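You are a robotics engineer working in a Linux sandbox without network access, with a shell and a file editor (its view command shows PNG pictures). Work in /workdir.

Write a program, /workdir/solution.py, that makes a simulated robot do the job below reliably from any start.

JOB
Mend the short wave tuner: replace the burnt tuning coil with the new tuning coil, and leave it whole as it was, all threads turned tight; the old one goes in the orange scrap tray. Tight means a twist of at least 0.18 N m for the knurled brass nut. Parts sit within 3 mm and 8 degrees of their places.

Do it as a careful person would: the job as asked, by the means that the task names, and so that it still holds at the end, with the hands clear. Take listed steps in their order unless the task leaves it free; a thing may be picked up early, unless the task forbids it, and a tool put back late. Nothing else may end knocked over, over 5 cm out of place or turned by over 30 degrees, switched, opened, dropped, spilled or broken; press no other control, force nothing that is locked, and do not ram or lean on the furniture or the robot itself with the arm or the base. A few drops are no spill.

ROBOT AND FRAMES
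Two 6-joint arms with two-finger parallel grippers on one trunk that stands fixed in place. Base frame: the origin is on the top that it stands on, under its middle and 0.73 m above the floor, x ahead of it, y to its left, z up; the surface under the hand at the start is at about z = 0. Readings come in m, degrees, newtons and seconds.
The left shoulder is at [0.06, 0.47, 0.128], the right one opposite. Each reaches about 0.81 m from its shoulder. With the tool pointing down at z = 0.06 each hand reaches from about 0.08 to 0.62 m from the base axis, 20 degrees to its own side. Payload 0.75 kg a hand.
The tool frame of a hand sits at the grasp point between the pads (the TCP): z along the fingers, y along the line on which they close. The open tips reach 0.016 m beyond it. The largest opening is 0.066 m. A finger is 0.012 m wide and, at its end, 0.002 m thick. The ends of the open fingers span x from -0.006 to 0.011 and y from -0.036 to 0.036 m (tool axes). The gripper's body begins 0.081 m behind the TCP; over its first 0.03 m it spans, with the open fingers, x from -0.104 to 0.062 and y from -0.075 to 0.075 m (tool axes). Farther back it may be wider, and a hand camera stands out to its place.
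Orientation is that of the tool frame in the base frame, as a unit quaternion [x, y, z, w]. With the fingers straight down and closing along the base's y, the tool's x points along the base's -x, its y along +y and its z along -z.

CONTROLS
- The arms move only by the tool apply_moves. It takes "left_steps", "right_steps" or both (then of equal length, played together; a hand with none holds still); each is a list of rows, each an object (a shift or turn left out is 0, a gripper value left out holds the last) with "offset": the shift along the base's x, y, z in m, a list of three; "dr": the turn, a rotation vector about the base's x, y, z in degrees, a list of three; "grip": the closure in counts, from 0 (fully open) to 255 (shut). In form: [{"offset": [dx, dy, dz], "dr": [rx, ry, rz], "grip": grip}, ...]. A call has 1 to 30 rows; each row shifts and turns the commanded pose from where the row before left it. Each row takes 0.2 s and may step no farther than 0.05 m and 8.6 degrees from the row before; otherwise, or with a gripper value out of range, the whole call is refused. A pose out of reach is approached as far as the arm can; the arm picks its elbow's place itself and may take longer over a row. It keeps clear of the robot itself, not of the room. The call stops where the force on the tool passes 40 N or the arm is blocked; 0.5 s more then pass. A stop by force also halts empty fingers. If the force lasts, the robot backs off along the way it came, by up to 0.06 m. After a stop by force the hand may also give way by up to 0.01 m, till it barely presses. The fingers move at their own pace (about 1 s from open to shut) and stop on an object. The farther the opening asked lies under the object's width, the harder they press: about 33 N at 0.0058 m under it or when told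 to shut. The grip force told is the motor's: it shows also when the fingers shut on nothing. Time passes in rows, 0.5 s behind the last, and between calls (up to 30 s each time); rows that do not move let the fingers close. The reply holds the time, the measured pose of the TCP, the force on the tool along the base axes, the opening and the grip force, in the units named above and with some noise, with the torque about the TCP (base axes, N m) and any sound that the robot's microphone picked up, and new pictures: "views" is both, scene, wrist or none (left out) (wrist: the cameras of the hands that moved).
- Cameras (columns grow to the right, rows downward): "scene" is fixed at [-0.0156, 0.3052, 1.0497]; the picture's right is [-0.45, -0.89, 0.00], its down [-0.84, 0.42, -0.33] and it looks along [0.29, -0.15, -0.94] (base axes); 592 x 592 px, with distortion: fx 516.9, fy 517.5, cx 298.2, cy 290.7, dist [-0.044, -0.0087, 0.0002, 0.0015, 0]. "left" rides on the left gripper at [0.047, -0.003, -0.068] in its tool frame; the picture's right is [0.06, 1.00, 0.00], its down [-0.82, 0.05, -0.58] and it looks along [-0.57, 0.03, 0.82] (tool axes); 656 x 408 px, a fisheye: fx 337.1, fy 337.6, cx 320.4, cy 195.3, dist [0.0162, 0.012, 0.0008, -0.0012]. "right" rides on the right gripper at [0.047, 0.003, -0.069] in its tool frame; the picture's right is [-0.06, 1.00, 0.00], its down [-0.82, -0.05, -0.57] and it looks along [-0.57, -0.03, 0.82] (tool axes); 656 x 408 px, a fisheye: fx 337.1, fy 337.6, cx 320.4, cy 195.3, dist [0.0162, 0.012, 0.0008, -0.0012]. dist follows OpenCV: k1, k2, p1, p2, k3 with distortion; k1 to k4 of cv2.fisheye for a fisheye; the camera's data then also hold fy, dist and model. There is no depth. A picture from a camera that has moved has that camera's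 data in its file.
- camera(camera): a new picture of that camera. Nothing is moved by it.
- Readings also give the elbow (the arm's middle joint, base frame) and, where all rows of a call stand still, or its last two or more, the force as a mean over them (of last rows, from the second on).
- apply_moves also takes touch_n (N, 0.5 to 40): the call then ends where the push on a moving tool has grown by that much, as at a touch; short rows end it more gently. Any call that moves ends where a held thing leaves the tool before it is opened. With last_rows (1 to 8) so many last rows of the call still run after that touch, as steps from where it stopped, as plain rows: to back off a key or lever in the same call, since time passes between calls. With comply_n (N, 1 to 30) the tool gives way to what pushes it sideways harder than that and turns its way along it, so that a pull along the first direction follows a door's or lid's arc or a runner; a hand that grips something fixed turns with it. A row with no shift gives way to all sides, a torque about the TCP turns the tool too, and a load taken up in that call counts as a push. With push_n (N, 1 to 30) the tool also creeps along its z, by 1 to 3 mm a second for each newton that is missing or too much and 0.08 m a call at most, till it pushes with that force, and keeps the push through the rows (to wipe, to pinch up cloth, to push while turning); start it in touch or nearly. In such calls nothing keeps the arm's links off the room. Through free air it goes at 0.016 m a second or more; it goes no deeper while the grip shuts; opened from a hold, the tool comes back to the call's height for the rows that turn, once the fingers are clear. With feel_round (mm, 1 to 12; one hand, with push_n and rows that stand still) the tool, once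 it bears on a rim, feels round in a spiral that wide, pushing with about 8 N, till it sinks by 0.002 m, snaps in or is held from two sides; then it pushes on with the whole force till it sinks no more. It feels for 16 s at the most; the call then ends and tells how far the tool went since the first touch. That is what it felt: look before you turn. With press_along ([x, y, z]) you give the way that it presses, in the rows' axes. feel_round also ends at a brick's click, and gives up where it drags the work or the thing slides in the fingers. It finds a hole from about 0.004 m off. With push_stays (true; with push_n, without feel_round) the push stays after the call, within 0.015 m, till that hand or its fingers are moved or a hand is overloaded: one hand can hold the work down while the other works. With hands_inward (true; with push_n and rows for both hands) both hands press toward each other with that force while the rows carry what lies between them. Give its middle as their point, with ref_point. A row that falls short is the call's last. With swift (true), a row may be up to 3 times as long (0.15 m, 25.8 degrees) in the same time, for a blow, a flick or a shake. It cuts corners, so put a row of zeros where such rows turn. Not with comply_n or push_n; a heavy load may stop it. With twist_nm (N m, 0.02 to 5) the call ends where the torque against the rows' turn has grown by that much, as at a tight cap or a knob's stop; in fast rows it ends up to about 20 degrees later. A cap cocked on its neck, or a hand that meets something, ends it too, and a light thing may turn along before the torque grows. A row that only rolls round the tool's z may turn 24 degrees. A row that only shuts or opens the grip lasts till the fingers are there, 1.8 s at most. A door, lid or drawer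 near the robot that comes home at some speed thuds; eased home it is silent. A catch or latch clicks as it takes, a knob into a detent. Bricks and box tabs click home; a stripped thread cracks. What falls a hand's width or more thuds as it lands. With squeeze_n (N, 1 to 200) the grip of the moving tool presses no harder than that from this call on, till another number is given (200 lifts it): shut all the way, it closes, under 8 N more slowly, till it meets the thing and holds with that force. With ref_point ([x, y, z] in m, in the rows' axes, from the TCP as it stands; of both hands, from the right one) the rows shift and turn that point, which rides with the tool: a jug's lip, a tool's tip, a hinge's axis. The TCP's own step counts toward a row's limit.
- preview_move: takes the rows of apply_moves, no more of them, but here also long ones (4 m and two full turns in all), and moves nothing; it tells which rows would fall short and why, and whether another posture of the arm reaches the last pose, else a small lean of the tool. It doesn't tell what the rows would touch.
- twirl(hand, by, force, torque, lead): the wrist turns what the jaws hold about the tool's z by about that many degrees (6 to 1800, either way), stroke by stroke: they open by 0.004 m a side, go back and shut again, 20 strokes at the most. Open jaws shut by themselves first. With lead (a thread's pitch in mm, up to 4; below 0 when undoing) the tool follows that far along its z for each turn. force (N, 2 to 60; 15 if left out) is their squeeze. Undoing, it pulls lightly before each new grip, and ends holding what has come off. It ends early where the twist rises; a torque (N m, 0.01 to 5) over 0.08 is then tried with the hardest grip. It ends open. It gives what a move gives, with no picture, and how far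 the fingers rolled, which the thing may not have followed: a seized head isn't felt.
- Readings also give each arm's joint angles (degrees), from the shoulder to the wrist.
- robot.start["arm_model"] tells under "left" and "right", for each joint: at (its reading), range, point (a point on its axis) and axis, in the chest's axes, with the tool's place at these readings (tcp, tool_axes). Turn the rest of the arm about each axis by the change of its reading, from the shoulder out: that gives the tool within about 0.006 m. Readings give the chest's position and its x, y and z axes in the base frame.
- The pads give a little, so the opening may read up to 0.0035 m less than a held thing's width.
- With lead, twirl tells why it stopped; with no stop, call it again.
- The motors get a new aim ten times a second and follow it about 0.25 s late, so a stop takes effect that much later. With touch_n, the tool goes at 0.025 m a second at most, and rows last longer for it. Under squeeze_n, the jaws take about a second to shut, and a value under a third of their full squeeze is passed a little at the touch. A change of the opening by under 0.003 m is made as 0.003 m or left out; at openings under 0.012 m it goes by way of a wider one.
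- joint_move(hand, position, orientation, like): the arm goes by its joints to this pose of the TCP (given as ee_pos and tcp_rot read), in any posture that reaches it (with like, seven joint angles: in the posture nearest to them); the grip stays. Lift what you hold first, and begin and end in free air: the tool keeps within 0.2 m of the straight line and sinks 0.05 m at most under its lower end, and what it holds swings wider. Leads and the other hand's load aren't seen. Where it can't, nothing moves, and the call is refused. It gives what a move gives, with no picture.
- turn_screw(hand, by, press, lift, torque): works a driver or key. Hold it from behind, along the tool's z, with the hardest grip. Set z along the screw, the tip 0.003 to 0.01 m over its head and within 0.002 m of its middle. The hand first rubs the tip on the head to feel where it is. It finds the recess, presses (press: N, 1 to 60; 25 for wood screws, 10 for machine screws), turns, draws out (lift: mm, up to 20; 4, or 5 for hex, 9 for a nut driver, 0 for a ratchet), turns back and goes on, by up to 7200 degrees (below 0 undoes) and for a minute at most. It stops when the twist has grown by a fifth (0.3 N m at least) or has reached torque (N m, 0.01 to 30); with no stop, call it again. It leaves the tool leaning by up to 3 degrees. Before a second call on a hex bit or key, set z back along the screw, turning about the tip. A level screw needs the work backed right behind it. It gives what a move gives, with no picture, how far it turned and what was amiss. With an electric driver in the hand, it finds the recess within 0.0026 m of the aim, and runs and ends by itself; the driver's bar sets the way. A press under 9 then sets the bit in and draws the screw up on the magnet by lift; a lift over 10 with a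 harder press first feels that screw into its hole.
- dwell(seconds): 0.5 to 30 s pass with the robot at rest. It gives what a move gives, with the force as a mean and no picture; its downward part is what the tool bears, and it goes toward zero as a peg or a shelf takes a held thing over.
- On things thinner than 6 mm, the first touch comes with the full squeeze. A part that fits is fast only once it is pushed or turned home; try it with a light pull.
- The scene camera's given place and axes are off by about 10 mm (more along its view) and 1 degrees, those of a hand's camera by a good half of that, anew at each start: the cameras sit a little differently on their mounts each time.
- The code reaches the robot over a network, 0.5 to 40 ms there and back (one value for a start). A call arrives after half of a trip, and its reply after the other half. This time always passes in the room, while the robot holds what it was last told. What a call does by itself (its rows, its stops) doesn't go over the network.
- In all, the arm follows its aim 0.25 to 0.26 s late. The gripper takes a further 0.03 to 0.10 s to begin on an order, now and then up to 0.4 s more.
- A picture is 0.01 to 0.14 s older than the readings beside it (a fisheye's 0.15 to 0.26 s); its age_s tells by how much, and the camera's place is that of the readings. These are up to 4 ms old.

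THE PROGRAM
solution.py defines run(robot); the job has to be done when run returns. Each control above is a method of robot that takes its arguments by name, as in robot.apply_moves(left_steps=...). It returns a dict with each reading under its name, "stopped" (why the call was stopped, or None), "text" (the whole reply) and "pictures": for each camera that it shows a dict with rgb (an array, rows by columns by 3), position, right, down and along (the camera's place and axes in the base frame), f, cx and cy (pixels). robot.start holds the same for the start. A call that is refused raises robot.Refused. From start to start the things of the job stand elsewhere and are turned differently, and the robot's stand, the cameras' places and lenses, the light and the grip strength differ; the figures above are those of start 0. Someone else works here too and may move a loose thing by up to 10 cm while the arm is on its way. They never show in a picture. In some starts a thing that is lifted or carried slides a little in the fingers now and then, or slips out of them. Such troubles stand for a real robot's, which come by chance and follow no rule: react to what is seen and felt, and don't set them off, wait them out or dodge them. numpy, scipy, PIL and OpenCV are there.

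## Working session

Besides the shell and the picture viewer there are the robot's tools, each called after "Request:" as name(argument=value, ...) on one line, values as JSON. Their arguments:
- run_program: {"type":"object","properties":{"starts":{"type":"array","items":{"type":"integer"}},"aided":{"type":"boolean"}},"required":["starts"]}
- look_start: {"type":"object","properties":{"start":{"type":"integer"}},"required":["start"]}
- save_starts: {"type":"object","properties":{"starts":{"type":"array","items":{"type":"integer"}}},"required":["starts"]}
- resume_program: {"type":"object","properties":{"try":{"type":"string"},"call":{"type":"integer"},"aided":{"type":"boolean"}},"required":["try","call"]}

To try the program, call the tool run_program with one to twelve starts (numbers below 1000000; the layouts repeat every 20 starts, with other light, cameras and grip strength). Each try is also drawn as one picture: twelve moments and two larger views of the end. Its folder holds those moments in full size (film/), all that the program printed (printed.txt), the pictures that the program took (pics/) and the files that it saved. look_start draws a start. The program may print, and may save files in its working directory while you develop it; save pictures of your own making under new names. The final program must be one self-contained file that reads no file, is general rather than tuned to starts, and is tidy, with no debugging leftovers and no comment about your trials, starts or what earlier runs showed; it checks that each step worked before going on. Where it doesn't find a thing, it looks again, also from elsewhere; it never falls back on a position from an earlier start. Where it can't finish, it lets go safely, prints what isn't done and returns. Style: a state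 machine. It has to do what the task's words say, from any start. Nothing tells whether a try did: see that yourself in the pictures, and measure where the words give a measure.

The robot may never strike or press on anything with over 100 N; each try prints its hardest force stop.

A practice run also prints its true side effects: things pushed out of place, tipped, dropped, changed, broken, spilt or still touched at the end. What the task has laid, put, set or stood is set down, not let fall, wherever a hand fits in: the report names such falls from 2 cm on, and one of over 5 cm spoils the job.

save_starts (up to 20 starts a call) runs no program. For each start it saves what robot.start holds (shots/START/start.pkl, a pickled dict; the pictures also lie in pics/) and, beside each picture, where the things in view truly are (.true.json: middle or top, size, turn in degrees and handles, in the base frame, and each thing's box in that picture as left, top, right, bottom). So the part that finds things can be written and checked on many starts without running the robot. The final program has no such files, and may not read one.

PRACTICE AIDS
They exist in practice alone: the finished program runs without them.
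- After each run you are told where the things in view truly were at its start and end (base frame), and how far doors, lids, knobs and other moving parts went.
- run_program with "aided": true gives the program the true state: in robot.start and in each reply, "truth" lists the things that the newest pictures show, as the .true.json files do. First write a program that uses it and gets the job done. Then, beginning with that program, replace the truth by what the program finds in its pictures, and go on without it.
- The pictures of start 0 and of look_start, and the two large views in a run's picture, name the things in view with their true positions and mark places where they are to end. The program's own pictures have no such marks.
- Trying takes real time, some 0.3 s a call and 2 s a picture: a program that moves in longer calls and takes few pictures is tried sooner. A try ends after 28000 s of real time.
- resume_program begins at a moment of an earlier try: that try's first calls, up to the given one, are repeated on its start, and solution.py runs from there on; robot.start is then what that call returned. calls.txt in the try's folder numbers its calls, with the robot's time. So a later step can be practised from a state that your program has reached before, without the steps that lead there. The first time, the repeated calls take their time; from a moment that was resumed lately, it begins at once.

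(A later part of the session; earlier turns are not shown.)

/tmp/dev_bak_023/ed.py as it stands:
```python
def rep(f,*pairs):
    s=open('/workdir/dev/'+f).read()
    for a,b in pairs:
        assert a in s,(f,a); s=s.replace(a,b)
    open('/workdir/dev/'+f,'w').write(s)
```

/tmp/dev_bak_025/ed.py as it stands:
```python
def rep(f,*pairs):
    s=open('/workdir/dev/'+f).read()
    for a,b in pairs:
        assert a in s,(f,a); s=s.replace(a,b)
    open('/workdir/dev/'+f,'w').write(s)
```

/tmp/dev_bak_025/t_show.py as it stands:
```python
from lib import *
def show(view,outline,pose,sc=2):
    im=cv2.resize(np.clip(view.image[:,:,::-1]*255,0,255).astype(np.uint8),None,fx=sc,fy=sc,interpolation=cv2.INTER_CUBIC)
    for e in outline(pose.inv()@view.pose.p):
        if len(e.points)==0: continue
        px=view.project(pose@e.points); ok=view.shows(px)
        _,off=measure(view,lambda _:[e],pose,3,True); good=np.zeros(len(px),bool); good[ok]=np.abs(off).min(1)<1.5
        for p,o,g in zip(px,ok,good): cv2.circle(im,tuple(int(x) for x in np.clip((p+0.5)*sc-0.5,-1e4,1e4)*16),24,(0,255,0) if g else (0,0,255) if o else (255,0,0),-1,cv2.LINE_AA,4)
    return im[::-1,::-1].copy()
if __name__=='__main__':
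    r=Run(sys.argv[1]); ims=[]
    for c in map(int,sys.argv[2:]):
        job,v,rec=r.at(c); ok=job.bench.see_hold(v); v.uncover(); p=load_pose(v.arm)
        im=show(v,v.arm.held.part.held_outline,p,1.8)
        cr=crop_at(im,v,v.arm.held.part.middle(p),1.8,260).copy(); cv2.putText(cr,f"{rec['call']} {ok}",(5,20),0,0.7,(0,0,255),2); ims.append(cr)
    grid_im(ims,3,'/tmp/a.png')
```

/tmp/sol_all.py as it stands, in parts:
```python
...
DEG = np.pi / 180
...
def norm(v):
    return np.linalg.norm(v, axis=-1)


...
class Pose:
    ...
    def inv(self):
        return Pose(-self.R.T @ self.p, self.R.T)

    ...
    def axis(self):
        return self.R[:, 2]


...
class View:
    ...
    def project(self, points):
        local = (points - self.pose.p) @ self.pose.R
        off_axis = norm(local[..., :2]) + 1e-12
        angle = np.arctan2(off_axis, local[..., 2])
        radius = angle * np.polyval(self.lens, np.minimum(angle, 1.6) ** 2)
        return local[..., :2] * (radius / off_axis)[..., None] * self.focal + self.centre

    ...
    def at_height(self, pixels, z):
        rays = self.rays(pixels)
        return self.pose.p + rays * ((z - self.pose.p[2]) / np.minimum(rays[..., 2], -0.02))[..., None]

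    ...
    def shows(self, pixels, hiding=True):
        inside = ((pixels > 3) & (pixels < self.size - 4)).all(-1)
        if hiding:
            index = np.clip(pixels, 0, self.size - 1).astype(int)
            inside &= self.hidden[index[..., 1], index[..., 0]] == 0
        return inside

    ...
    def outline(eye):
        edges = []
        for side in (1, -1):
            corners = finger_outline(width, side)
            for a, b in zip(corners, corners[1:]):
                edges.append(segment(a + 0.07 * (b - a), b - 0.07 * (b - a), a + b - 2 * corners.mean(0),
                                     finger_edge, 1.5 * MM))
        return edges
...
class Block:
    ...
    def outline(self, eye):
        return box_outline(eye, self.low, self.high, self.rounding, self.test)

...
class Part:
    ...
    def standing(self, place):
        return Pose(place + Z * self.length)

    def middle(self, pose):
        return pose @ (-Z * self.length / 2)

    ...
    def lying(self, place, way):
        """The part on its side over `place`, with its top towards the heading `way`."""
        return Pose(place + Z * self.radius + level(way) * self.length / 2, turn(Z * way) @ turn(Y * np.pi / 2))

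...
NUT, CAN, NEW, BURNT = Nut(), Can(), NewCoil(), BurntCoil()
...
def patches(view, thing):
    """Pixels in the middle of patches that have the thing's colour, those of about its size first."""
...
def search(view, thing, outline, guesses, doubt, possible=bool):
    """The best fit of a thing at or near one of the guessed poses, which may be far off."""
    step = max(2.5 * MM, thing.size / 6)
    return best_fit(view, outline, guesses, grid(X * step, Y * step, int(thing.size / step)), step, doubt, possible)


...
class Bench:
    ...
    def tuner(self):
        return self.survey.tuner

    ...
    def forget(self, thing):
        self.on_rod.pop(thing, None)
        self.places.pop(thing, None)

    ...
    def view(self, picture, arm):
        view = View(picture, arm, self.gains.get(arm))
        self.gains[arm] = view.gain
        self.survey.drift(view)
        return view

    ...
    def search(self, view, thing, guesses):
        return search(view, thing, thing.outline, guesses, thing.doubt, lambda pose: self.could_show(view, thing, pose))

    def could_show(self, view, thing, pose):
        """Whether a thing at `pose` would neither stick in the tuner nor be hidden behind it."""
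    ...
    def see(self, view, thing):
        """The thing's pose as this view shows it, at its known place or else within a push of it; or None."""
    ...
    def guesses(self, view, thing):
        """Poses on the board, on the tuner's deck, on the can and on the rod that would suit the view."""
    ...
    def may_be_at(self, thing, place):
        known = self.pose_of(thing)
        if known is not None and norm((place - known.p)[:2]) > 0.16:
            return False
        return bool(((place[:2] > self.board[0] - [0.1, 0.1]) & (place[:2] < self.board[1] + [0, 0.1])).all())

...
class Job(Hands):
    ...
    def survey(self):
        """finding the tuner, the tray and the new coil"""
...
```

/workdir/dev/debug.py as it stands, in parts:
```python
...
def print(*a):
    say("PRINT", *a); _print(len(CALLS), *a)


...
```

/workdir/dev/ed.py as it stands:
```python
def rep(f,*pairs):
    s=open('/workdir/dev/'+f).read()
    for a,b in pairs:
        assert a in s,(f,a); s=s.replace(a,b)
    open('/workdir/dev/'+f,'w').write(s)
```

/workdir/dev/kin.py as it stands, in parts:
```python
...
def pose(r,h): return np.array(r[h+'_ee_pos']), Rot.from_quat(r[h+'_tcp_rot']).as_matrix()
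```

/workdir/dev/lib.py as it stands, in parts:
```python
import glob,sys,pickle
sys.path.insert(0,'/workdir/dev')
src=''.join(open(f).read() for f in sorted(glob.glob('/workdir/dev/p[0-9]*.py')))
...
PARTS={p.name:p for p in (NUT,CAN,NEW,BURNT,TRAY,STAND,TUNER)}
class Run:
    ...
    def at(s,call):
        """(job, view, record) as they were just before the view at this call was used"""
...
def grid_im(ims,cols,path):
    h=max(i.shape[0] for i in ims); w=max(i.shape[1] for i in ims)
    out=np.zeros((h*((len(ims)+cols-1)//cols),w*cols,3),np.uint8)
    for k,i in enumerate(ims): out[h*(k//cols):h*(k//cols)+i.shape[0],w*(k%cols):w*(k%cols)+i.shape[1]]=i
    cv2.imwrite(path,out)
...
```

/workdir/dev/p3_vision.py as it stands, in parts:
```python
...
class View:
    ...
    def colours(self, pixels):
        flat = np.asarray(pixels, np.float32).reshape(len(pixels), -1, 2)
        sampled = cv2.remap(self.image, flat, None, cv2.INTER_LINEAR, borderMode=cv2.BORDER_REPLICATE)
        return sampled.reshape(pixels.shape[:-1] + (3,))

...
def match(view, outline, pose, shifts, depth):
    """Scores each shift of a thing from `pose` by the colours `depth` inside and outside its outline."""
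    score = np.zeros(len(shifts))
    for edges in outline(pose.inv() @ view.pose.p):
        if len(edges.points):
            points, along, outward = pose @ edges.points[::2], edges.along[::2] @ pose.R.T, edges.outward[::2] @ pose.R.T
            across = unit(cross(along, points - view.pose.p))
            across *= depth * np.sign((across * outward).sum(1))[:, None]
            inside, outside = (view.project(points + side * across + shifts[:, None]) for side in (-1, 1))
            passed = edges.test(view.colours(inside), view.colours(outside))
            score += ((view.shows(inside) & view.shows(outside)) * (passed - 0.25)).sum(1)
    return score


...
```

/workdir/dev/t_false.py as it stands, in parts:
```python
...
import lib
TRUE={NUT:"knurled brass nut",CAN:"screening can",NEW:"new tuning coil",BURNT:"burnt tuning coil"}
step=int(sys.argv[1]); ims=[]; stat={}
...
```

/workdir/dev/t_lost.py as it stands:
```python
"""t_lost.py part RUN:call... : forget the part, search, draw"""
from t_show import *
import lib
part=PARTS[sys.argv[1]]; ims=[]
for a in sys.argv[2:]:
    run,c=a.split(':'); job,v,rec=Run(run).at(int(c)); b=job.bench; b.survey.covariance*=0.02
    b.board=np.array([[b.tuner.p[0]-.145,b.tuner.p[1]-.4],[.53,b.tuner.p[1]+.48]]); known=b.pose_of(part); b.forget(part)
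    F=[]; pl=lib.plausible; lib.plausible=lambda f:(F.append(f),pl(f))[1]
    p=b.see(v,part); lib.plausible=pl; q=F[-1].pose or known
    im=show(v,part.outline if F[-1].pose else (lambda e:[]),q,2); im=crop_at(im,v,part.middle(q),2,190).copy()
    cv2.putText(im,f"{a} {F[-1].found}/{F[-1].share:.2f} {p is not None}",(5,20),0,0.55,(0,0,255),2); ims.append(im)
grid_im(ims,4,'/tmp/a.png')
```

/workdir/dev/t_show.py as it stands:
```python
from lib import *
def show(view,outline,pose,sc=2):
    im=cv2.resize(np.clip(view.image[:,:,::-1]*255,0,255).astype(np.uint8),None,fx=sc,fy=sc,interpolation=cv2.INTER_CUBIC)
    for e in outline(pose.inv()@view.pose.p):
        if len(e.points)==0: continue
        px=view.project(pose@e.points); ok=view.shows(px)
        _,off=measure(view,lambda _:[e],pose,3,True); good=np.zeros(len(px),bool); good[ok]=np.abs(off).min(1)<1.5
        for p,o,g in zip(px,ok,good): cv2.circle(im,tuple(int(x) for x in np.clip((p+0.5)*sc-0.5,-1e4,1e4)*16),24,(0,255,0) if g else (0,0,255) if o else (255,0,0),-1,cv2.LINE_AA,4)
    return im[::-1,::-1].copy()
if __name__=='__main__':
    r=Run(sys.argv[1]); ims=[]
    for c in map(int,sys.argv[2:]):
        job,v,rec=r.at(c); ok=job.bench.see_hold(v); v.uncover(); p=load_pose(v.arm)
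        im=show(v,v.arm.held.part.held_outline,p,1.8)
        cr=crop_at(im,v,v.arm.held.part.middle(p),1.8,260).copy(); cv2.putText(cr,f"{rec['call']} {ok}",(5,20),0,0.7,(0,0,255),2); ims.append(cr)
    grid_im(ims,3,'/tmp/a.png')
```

View /tmp/b.png

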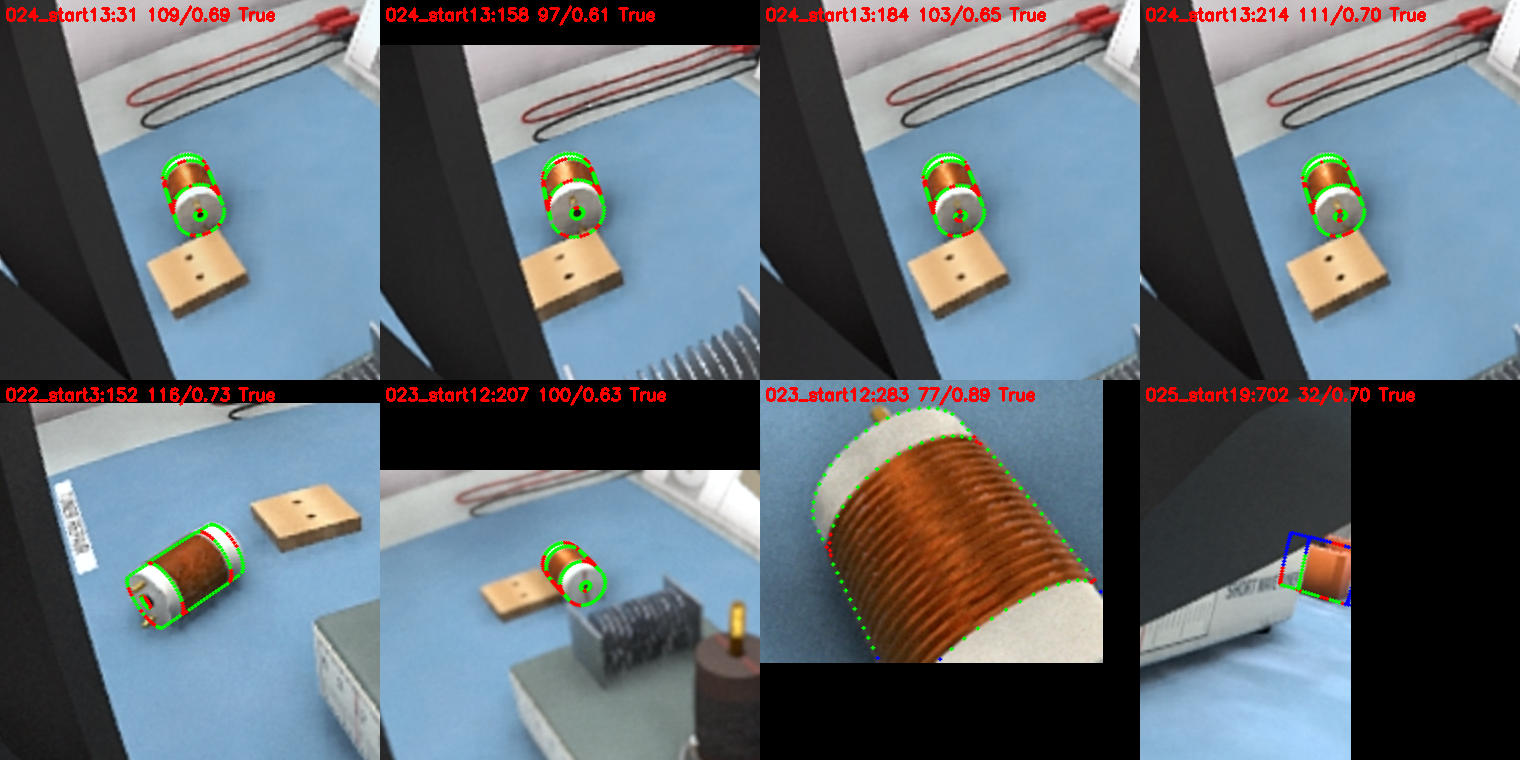

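View /tmp/c.png

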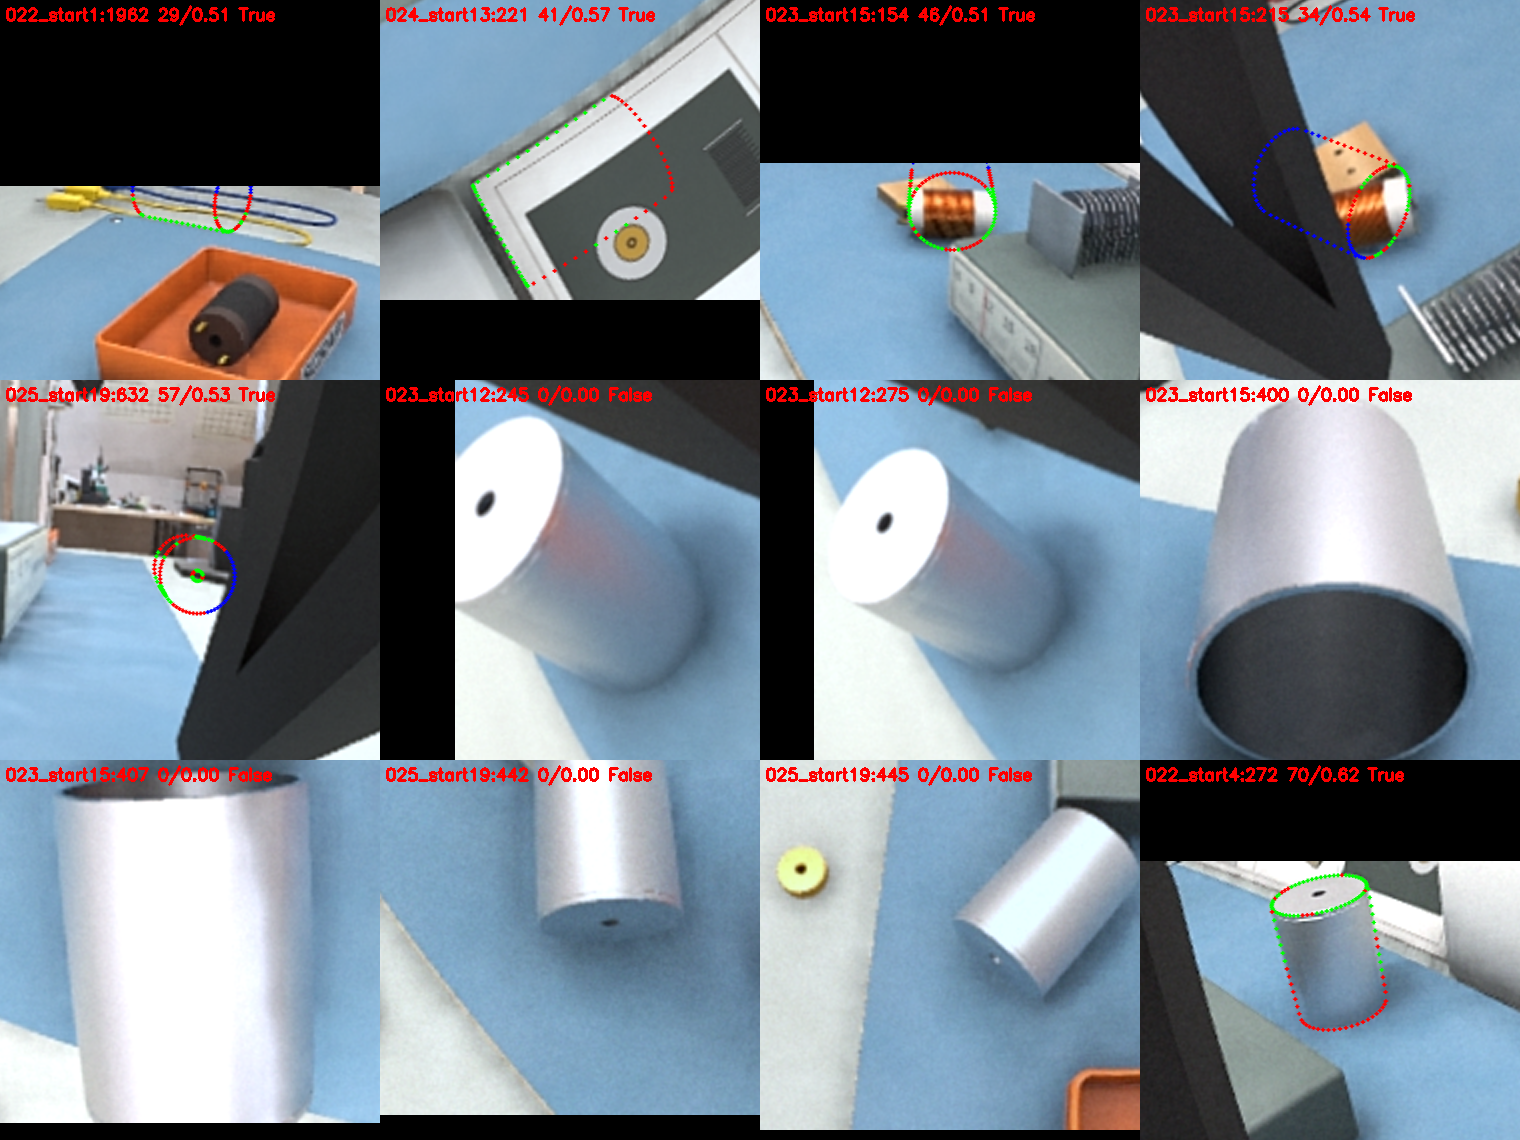

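View /tmp/a.png

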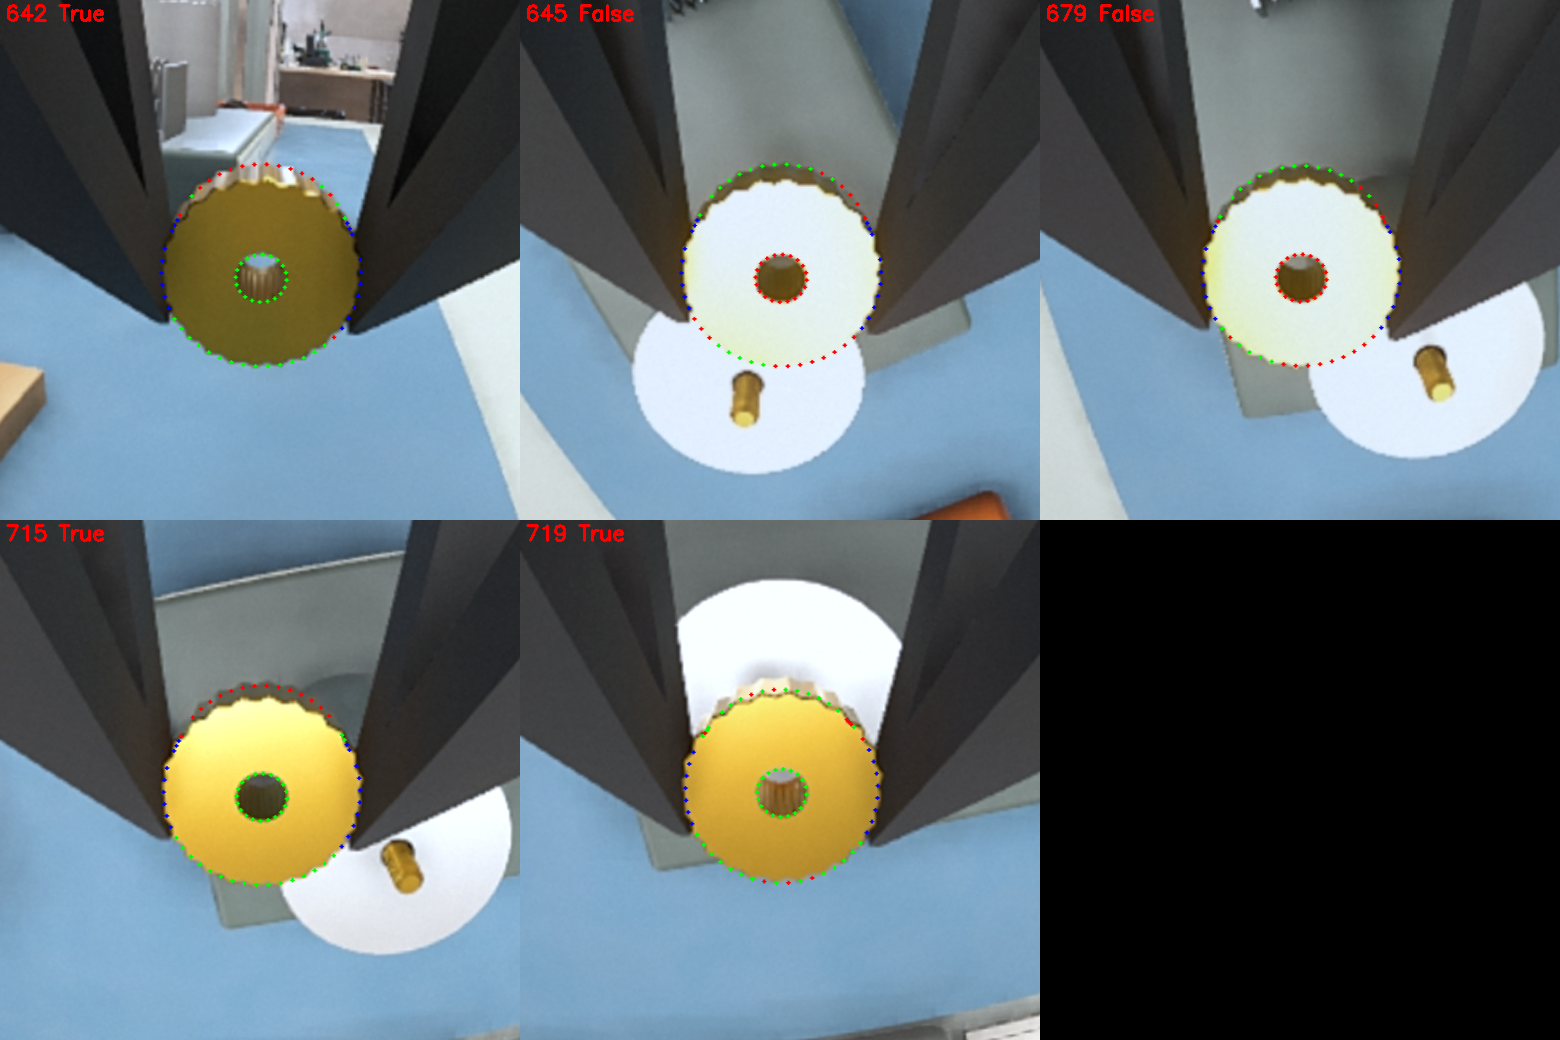

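```bash
cd /workdir/dev; cat > /tmp/t1.py <<'E'
import sys; sys.path.insert(0,'/workdir/dev')
from t_show import *
ims=[]
for a in sys.argv[1:]:
    run,c=a.split(':'); job,v,rec=Run(run).at(int(c)); b=job.bench; b.forget(CAN); b.board=np.array([[b.tuner.p[0]-.145,b.tuner.p[1]-.4],[.53,b.tuner.p[1]+.48]])
    t=[x for x in rec['truth'] if x['name']=='screening can'][0]; c0=np.array(t['centre'])
    G=[CAN.lying(c0*[1,1,0]+Z*.01,w) for w in np.arange(0,360,15)*DEG] if 45<t['tilt']<135 else [CAN.standing(c0*[1,1,0]+Z*.01)]
    P=[p for p in patches(v,CAN) if b.may_be_at(CAN,v.at_height(p,.04))]
    f=search(v,CAN,CAN.outline,G,CAN.doubt); print(a,[int(norm(v.at_height(p,.04)-c0)*1e3) for p in P],f.found,round(f.share,2),(CAN.middle(f.pose)-c0)*1e3, b.could_show(v,CAN,f.pose))
    g=b.search(v,CAN,list(b.guesses(v,CAN))); print('   search',g.found,round(g.share,2),g.pose and ((CAN.middle(g.pose)-c0)*1e3,g.pose.axis))
    im=show(v,CAN.outline,f.pose,0.8)
    for k,p in enumerate(P): cv2.putText(im,str(k),tuple(((v.size-1-p)*0.8).astype(int)),0,0.5,(255,0,255),2)
    ims.append(im)
grid_im(ims,3,'/tmp/a.png')
E
python3 /tmp/t1.py 025_start19:442 025_start19:445 025_start19:448 025_start19:453 025_start19:457 025_start19:460 023_start12:245 023_start15:400 023_start15:407
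```

```text
025_start19:442 [100, 4, 130, 95, 292, 344, 314, 145, 157, 218, 105, 190] 47 0.42 [5.7  1.54 0.55] True
   search 39 0.35 (array([16.06, 15.12,  2.35]), array([ 0.61,  0.79, -0.02]))
025_start19:445 [4, 89, 156, 236, 195] 41 0.57 [5.67 1.09 0.18] True
   search 36 0.32 (array([8.05, 3.16, 5.78]), array([-0.02, -0.01, -1.  ]))
025_start19:448 [212, 270, 7, 306, 208, 285, 295, 160, 163] 46 0.77 [ 5.57 -0.38  1.15] True
   search 24 0.18 (array([31.35, 82.7 , 56.49]), array([ 0., -0.,  1.]))
025_start19:453 [278, 10, 228, 244, 269, 212, 180] 47 0.81 [ 4.18 -2.3  -1.84] True
   search 22 0.2 (array([32.48, 87.23, 50.96]), array([ 0.01, -0.01, -1.  ]))
025_start19:457 [171, 30, 338, 317, 295, 178, 558] 28 0.93 [4.82 0.01 1.53] True
   search 56 0.42 (array([ 71.5 , 417.45,  10.35]), array([-0.02,  0.09,  1.  ]))
025_start19:460 [169, 290, 9, 298, 296, 206, 148] 43 0.78 [ 5.44 -0.29  1.24] True
   search 27 0.21 (array([31.49, 80.54, 56.76]), array([0.01, 0.03, 1.  ]))
023_start12:245 [35, 55, 73, 372, 318, 336, 359, 307, 346, 374] 70 0.67 [-2.08  6.79  1.32] True
   search 18 0.2 (array([-20.79,  41.49,  -9.46]), array([-0.42,  0.91,  0.02]))
023_start15:400 [243, 136, 126, 94, 68] 72 0.65 [-2.61 -5.55 -2.44] True
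   search 13 0.12 (array([-71.82,   2.36, -10.73]), array([-0.94,  0.33, -0.01]))
023_start15:407 [6, 47, 119, 234, 143] 34 0.61 [-1.34 -4.43 -1.59] True
   search 22 0.19 (array([ 7.53, 10.4 , 12.21]), array([0.  , 0.04, 1.  ]))
```

View /tmp/a.png

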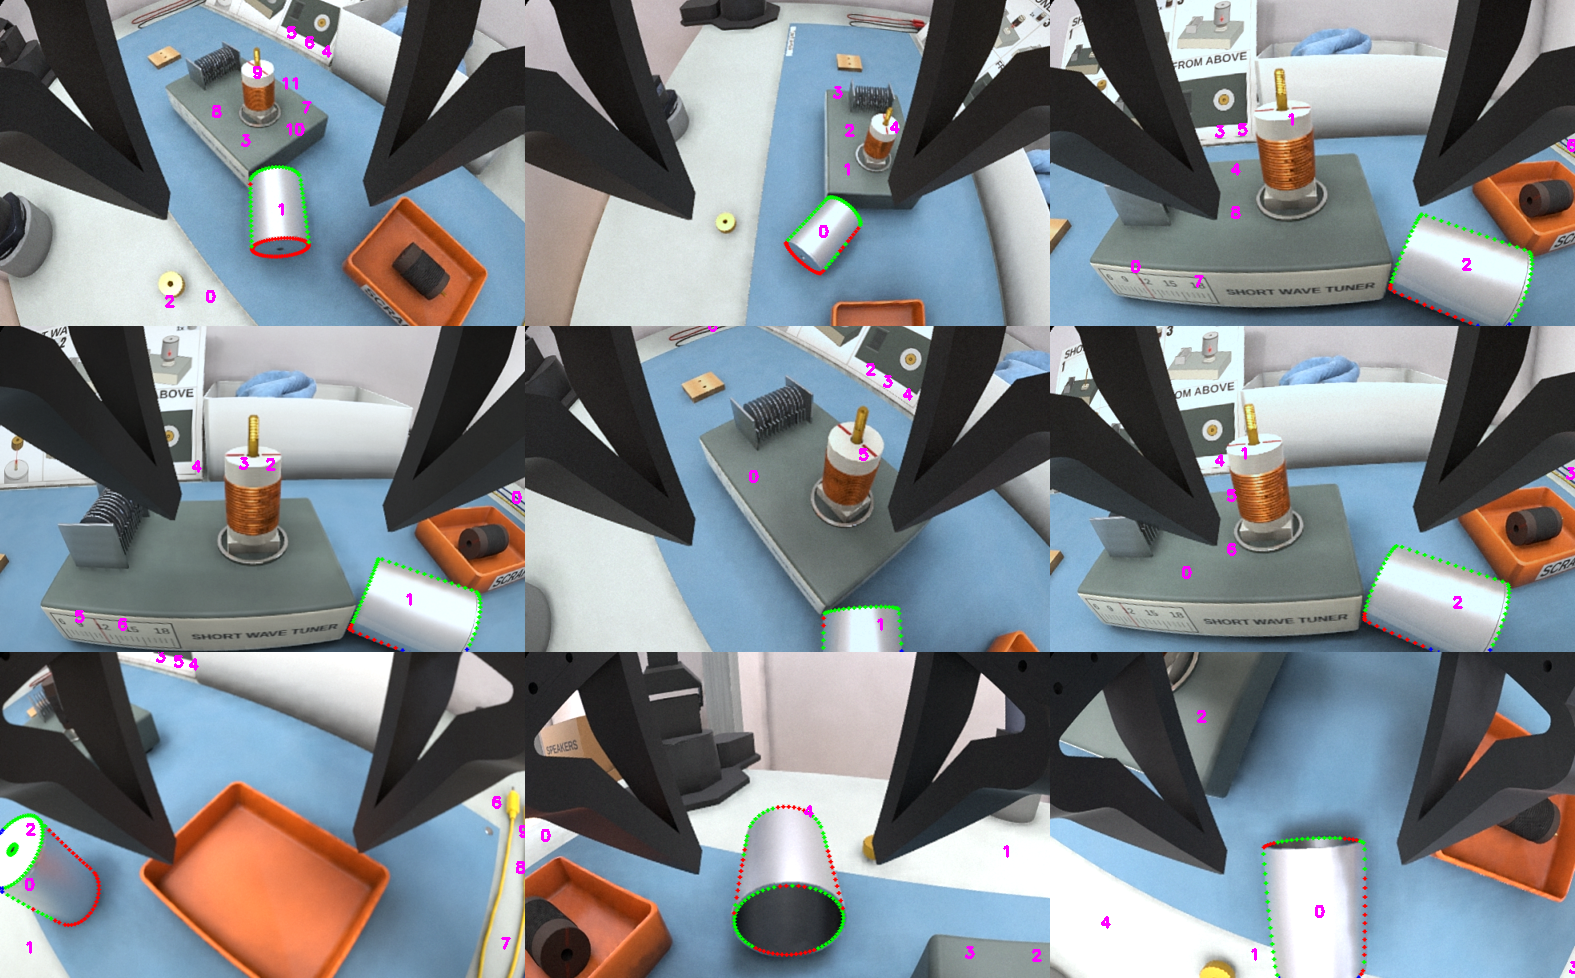

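```bash
cd /workdir/dev; cat > t_false.py <<'E'
"""t_false.py parts STEP : forget a part and search the view; count false and missed sightings against the truth"""
from t_show import *
import lib,multiprocessing as mp,time
cv2.setNumThreads(1)
TRUE={NUT:"knurled brass nut",CAN:"screening can",NEW:"new tuning coil",BURNT:"burnt tuning coil"}
parts=[PARTS[n] for n in sys.argv[1].split(',')]; step=int(sys.argv[2])
RUNS=sys.argv[3:] or "023_start12 023_start15 024_start13 024_start17 025_start14 025_start19 022_start4 022_start7".split()
def work(run):
    r=Run(run); out=[]
    for k,rec in enumerate(r.views):
        if rec['held'] or rec['call']<20 or rec['call']>720 or k%step: continue
        for part in parts:
            job,v,_=r.at(rec['call']); b=job.bench; b.survey.covariance*=0.02
            b.board=np.array([[b.tuner.p[0]-.145,b.tuner.p[1]-.42],[.535,b.tuner.p[1]+.48]])
            if (part in (BURNT,CAN) and NUT in b.on_rod) or (part in (NEW,BURNT) and CAN in b.on_rod and part in b.on_rod): continue
            t=[x for x in rec['truth'] or [] if x['name']==TRUE[part] and 'centre' in x]
            b.forget(part)
            F=[]; pl=lib.plausible; lib.plausible=lambda f:(F.append(f),pl(f))[1]
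            p=b.see(v,part); lib.plausible=pl
            inview=False; kind='-'
            if t:
                mid=np.array(t[0]['centre']); kind='stand' if t[0]['tilt']<30 else 'lie' if t[0]['tilt']<150 else 'inv'
                inview=bool(v.shows(v.project(mid+part.radius*np.vstack([np.eye(3),-np.eye(3)]))).all() and 0.12<norm(mid-v.pose.p)<0.35)
            res='none' if p is None else 'ok' if t and norm(part.middle(p)-mid)<0.022 else 'FALSE'
            if res=='ok' and abs(np.arccos(np.clip(p.axis[2],-1,1))/DEG-t[0]['tilt'])>25: res='turned'
            out.append((part.name,kind if inview else 'out',res,f"{run}:{rec['call']}",F[-1].found,round(F[-1].share,2)))
    return out
t0=time.time()
with mp.Pool(2) as P: res=sum(P.map(work,RUNS,1),[])
stat={}
for x in res: stat.setdefault(x[:3],[]).append(x[3:])
for k,s in sorted(stat.items()):
    bad=k[2] in('FALSE','turned') or (k[2]=='none' and k[1]!='out')
    print(k,len(s),' '.join(f"{a}({f}/{h})" for a,f,h in s[:9]) if bad else np.percentile([x[2] for x in s],[0,10,50]) if k[2]=='ok' else '')
print(round(time.time()-t0),'s')
E
export OMP_NUM_THREADS=1; python3 t_false.py can 1
```

```text
('can', 'inv', 'none') 10 025_start14:436(0/0.0) 025_start14:455(0/0.0) 025_start14:464(0/0.0) 025_start14:468(0/0.0) 025_start14:480(0/0.0) 025_start14:504(0/0.0) 025_start14:639(0/0.0) 025_start14:664(0/0.0) 025_start14:684(0/0.0)
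('can', 'inv', 'ok') 7 [0.55 0.57 0.64]
('can', 'inv', 'turned') 1 025_start19:401(79/0.63)
('can', 'lie', 'none') 52 023_start12:547(0/0.0) 023_start12:551(0/0.0) 023_start12:554(0/0.0) 023_start12:561(0/0.0) 023_start12:565(0/0.0) 023_start12:568(0/0.0) 023_start12:572(0/0.0) 023_start12:575(0/0.0) 023_start12:579(0/0.0)
('can', 'lie', 'ok') 51 [0.57 0.65 0.91]
('can', 'out', 'FALSE') 15 023_start15:154(46/0.51) 023_start15:215(34/0.54) 024_start17:147(43/0.51) 024_start17:521(35/0.58) 024_start17:559(28/0.54) 024_start17:570(36/0.55) 024_start17:654(37/0.59) 025_start14:230(33/0.57) 025_start14:268(47/0.51)
('can', 'out', 'none') 199 
('can', 'out', 'ok') 4 [0.56 0.57 0.6 ]
('can', 'out', 'turned') 1 022_start4:272(70/0.62)
('can', 'stand', 'none') 13 023_start12:245(0/0.0) 023_start12:275(0/0.0) 024_start13:217(0/0.0) 024_start13:357(0/0.0) 024_start17:220(0/0.0) 024_start17:224(0/0.0) 024_start17:433(0/0.0) 024_start17:439(0/0.0) 025_start14:260(0/0.0)
('can', 'stand', 'ok') 69 [0.58 0.65 0.72]
176 s
```

```bash
cd /workdir/dev; python3 - <<'E'
from ed import rep
rep('p3_vision.py',('''    score = np.zeros(len(shifts))
    for edges in outline(pose.inv() @ view.pose.p):''','''    passed, shown = np.zeros(len(shifts)), np.full(len(shifts), 10)
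    for edges in outline(pose.inv() @ view.pose.p):'''),
('''            passed = edges.test(view.colours(inside), view.colours(outside))
            score += ((view.shows(inside) & view.shows(outside)) * (passed - 0.25)).sum(1)
    return score
''','''            seen = view.shows(inside) & view.shows(outside)
            passed += (seen & edges.test(view.colours(inside), view.colours(outside))).sum(1)
            shown += seen.sum(1)
    return passed / shown
'''))
E
export OMP_NUM_THREADS=1; python3 t_false.py can 1
```

```text
('can', 'inv', 'FALSE') 3 025_start14:480(35/0.66) 025_start14:512(32/0.67) 025_start14:639(33/0.51)
('can', 'inv', 'none') 8 025_start14:436(0/0.0) 025_start14:455(0/0.0) 025_start14:464(0/0.0) 025_start14:468(0/0.0) 025_start14:504(0/0.0) 025_start14:664(0/0.0) 025_start14:684(0/0.0) 025_start19:392(0/0.0)
('can', 'inv', 'ok') 7 [0.55 0.58 0.64]
('can', 'lie', 'none') 39 023_start12:547(0/0.0) 023_start12:554(0/0.0) 023_start12:561(0/0.0) 023_start12:568(0/0.0) 023_start12:575(0/0.0) 023_start12:582(0/0.0) 023_start12:589(0/0.0) 023_start12:596(0/0.0) 023_start12:603(0/0.0)
('can', 'lie', 'ok') 64 [0.57 0.71 0.93]
('can', 'out', 'FALSE') 31 023_start12:465(41/0.59) 023_start15:154(46/0.51) 023_start15:215(34/0.54) 023_start15:253(33/0.56) 024_start17:256(35/0.71) 024_start17:521(35/0.58) 024_start17:532(30/0.54) 024_start17:541(29/0.56) 024_start17:550(31/0.6)
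('can', 'out', 'none') 178 
('can', 'out', 'ok') 8 [0.65 0.68 0.78]
('can', 'out', 'turned') 2 025_start14:583(32/1.0) 022_start4:272(70/0.62)
('can', 'stand', 'FALSE') 6 023_start12:245(35/0.51) 023_start12:275(38/0.53) 023_start15:218(29/0.58) 024_start13:357(28/0.7) 025_start19:217(42/0.58) 022_start7:275(38/0.53)
('can', 'stand', 'none') 6 024_start13:217(0/0.0) 024_start17:220(0/0.0) 024_start17:224(0/0.0) 025_start14:260(0/0.0) 025_start19:213(0/0.0) 022_start7:235(0/0.0)
('can', 'stand', 'ok') 70 [0.57 0.64 0.72]
167 s
```

```bash
cd /workdir/dev; python3 t_lost.py can 025_start14:480 025_start14:512 023_start12:465 023_start15:253 024_start17:256 024_start17:521 024_start17:532 023_start12:245 023_start15:218 024_start13:357 025_start19:217 022_start7:275 && cp /tmp/a.png /tmp/b.png;  python3 /tmp/t1.py 023_start12:547 023_start12:554 024_start13:217 024_start17:220 025_start14:260 025_start19:213 022_start7:235 025_start19:392 025_start14:455
```

```text
023_start12:547 [248, 124, 152, 90, 79] 74 0.67 [-7.6   4.95 -2.77] True
   search 18 0.69 (array([ 15.69, 283.89,   0.04]), array([-0.99,  0.14, -0.04]))
023_start12:554 [248, 149, 119, 91, 75] 68 0.61 [-7.53  5.07 -2.79] True
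   search 27 0.5 (array([-66.94, -95.69,  -5.52]), array([-0.04, -1.  , -0.03]))
024_start13:217 [395, 60, 365, 31, 325, 310, 14, 356, 317, 281, 392] 55 0.62 [-1.1   1.09  1.25] True
   search 37 0.42 (array([305.99, 235.79,  -8.86]), array([ 0.32,  0.95, -0.03]))
024_start17:220 [310, 52, 39, 305, 306, 343, 404] 55 0.65 [-6.09 -0.47  0.69] True
   search 17 0.47 (array([-29.84,  65.38, -14.33]), array([-0.89, -0.46, -0.02]))
025_start14:260 [389, 315, 333, 58, 62, 319, 304, 376, 362, 72, 396, 422, 381] 60 0.57 [-2.68  3.29 -0.72] True
   search 58 0.46 (array([304.74, 268.91, -11.34]), array([-0.04, -1.  ,  0.04]))
025_start19:213 [322, 301, 35, 314, 29, 307, 344, 384] 45 0.61 [2.87 0.08 1.42] True
   search 16 0.33 (array([ 215.94, -331.91,  -12.36]), array([ 1.  ,  0.06, -0.01]))
022_start7:235 [261, 184, 303, 301] 68 0.52 [5.22 4.11 0.25] True
   search 31 0.47 (array([ 81.1 , 209.23, -10.45]), array([ 0.07,  1.  , -0.03]))
025_start19:392 [61, 311, 135, 365, 73, 186, 337, 293, 186, 17, 445, 234] 72 0.57 [ 4.91  3.58 -2.43] True
   search 39 0.35 (array([ 55.32, 106.04,  38.1 ]), array([0.23, 0.97, 0.  ]))
025_start14:455 [214, 133, 223, 81, 223, 233, 164, 61, 186] 29 0.3 [ 2.65 -4.89  3.41] False
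   search 32 0.3 (array([ -25.23, -220.64,   46.72]), array([0.07, 0.05, 1.  ]))
```

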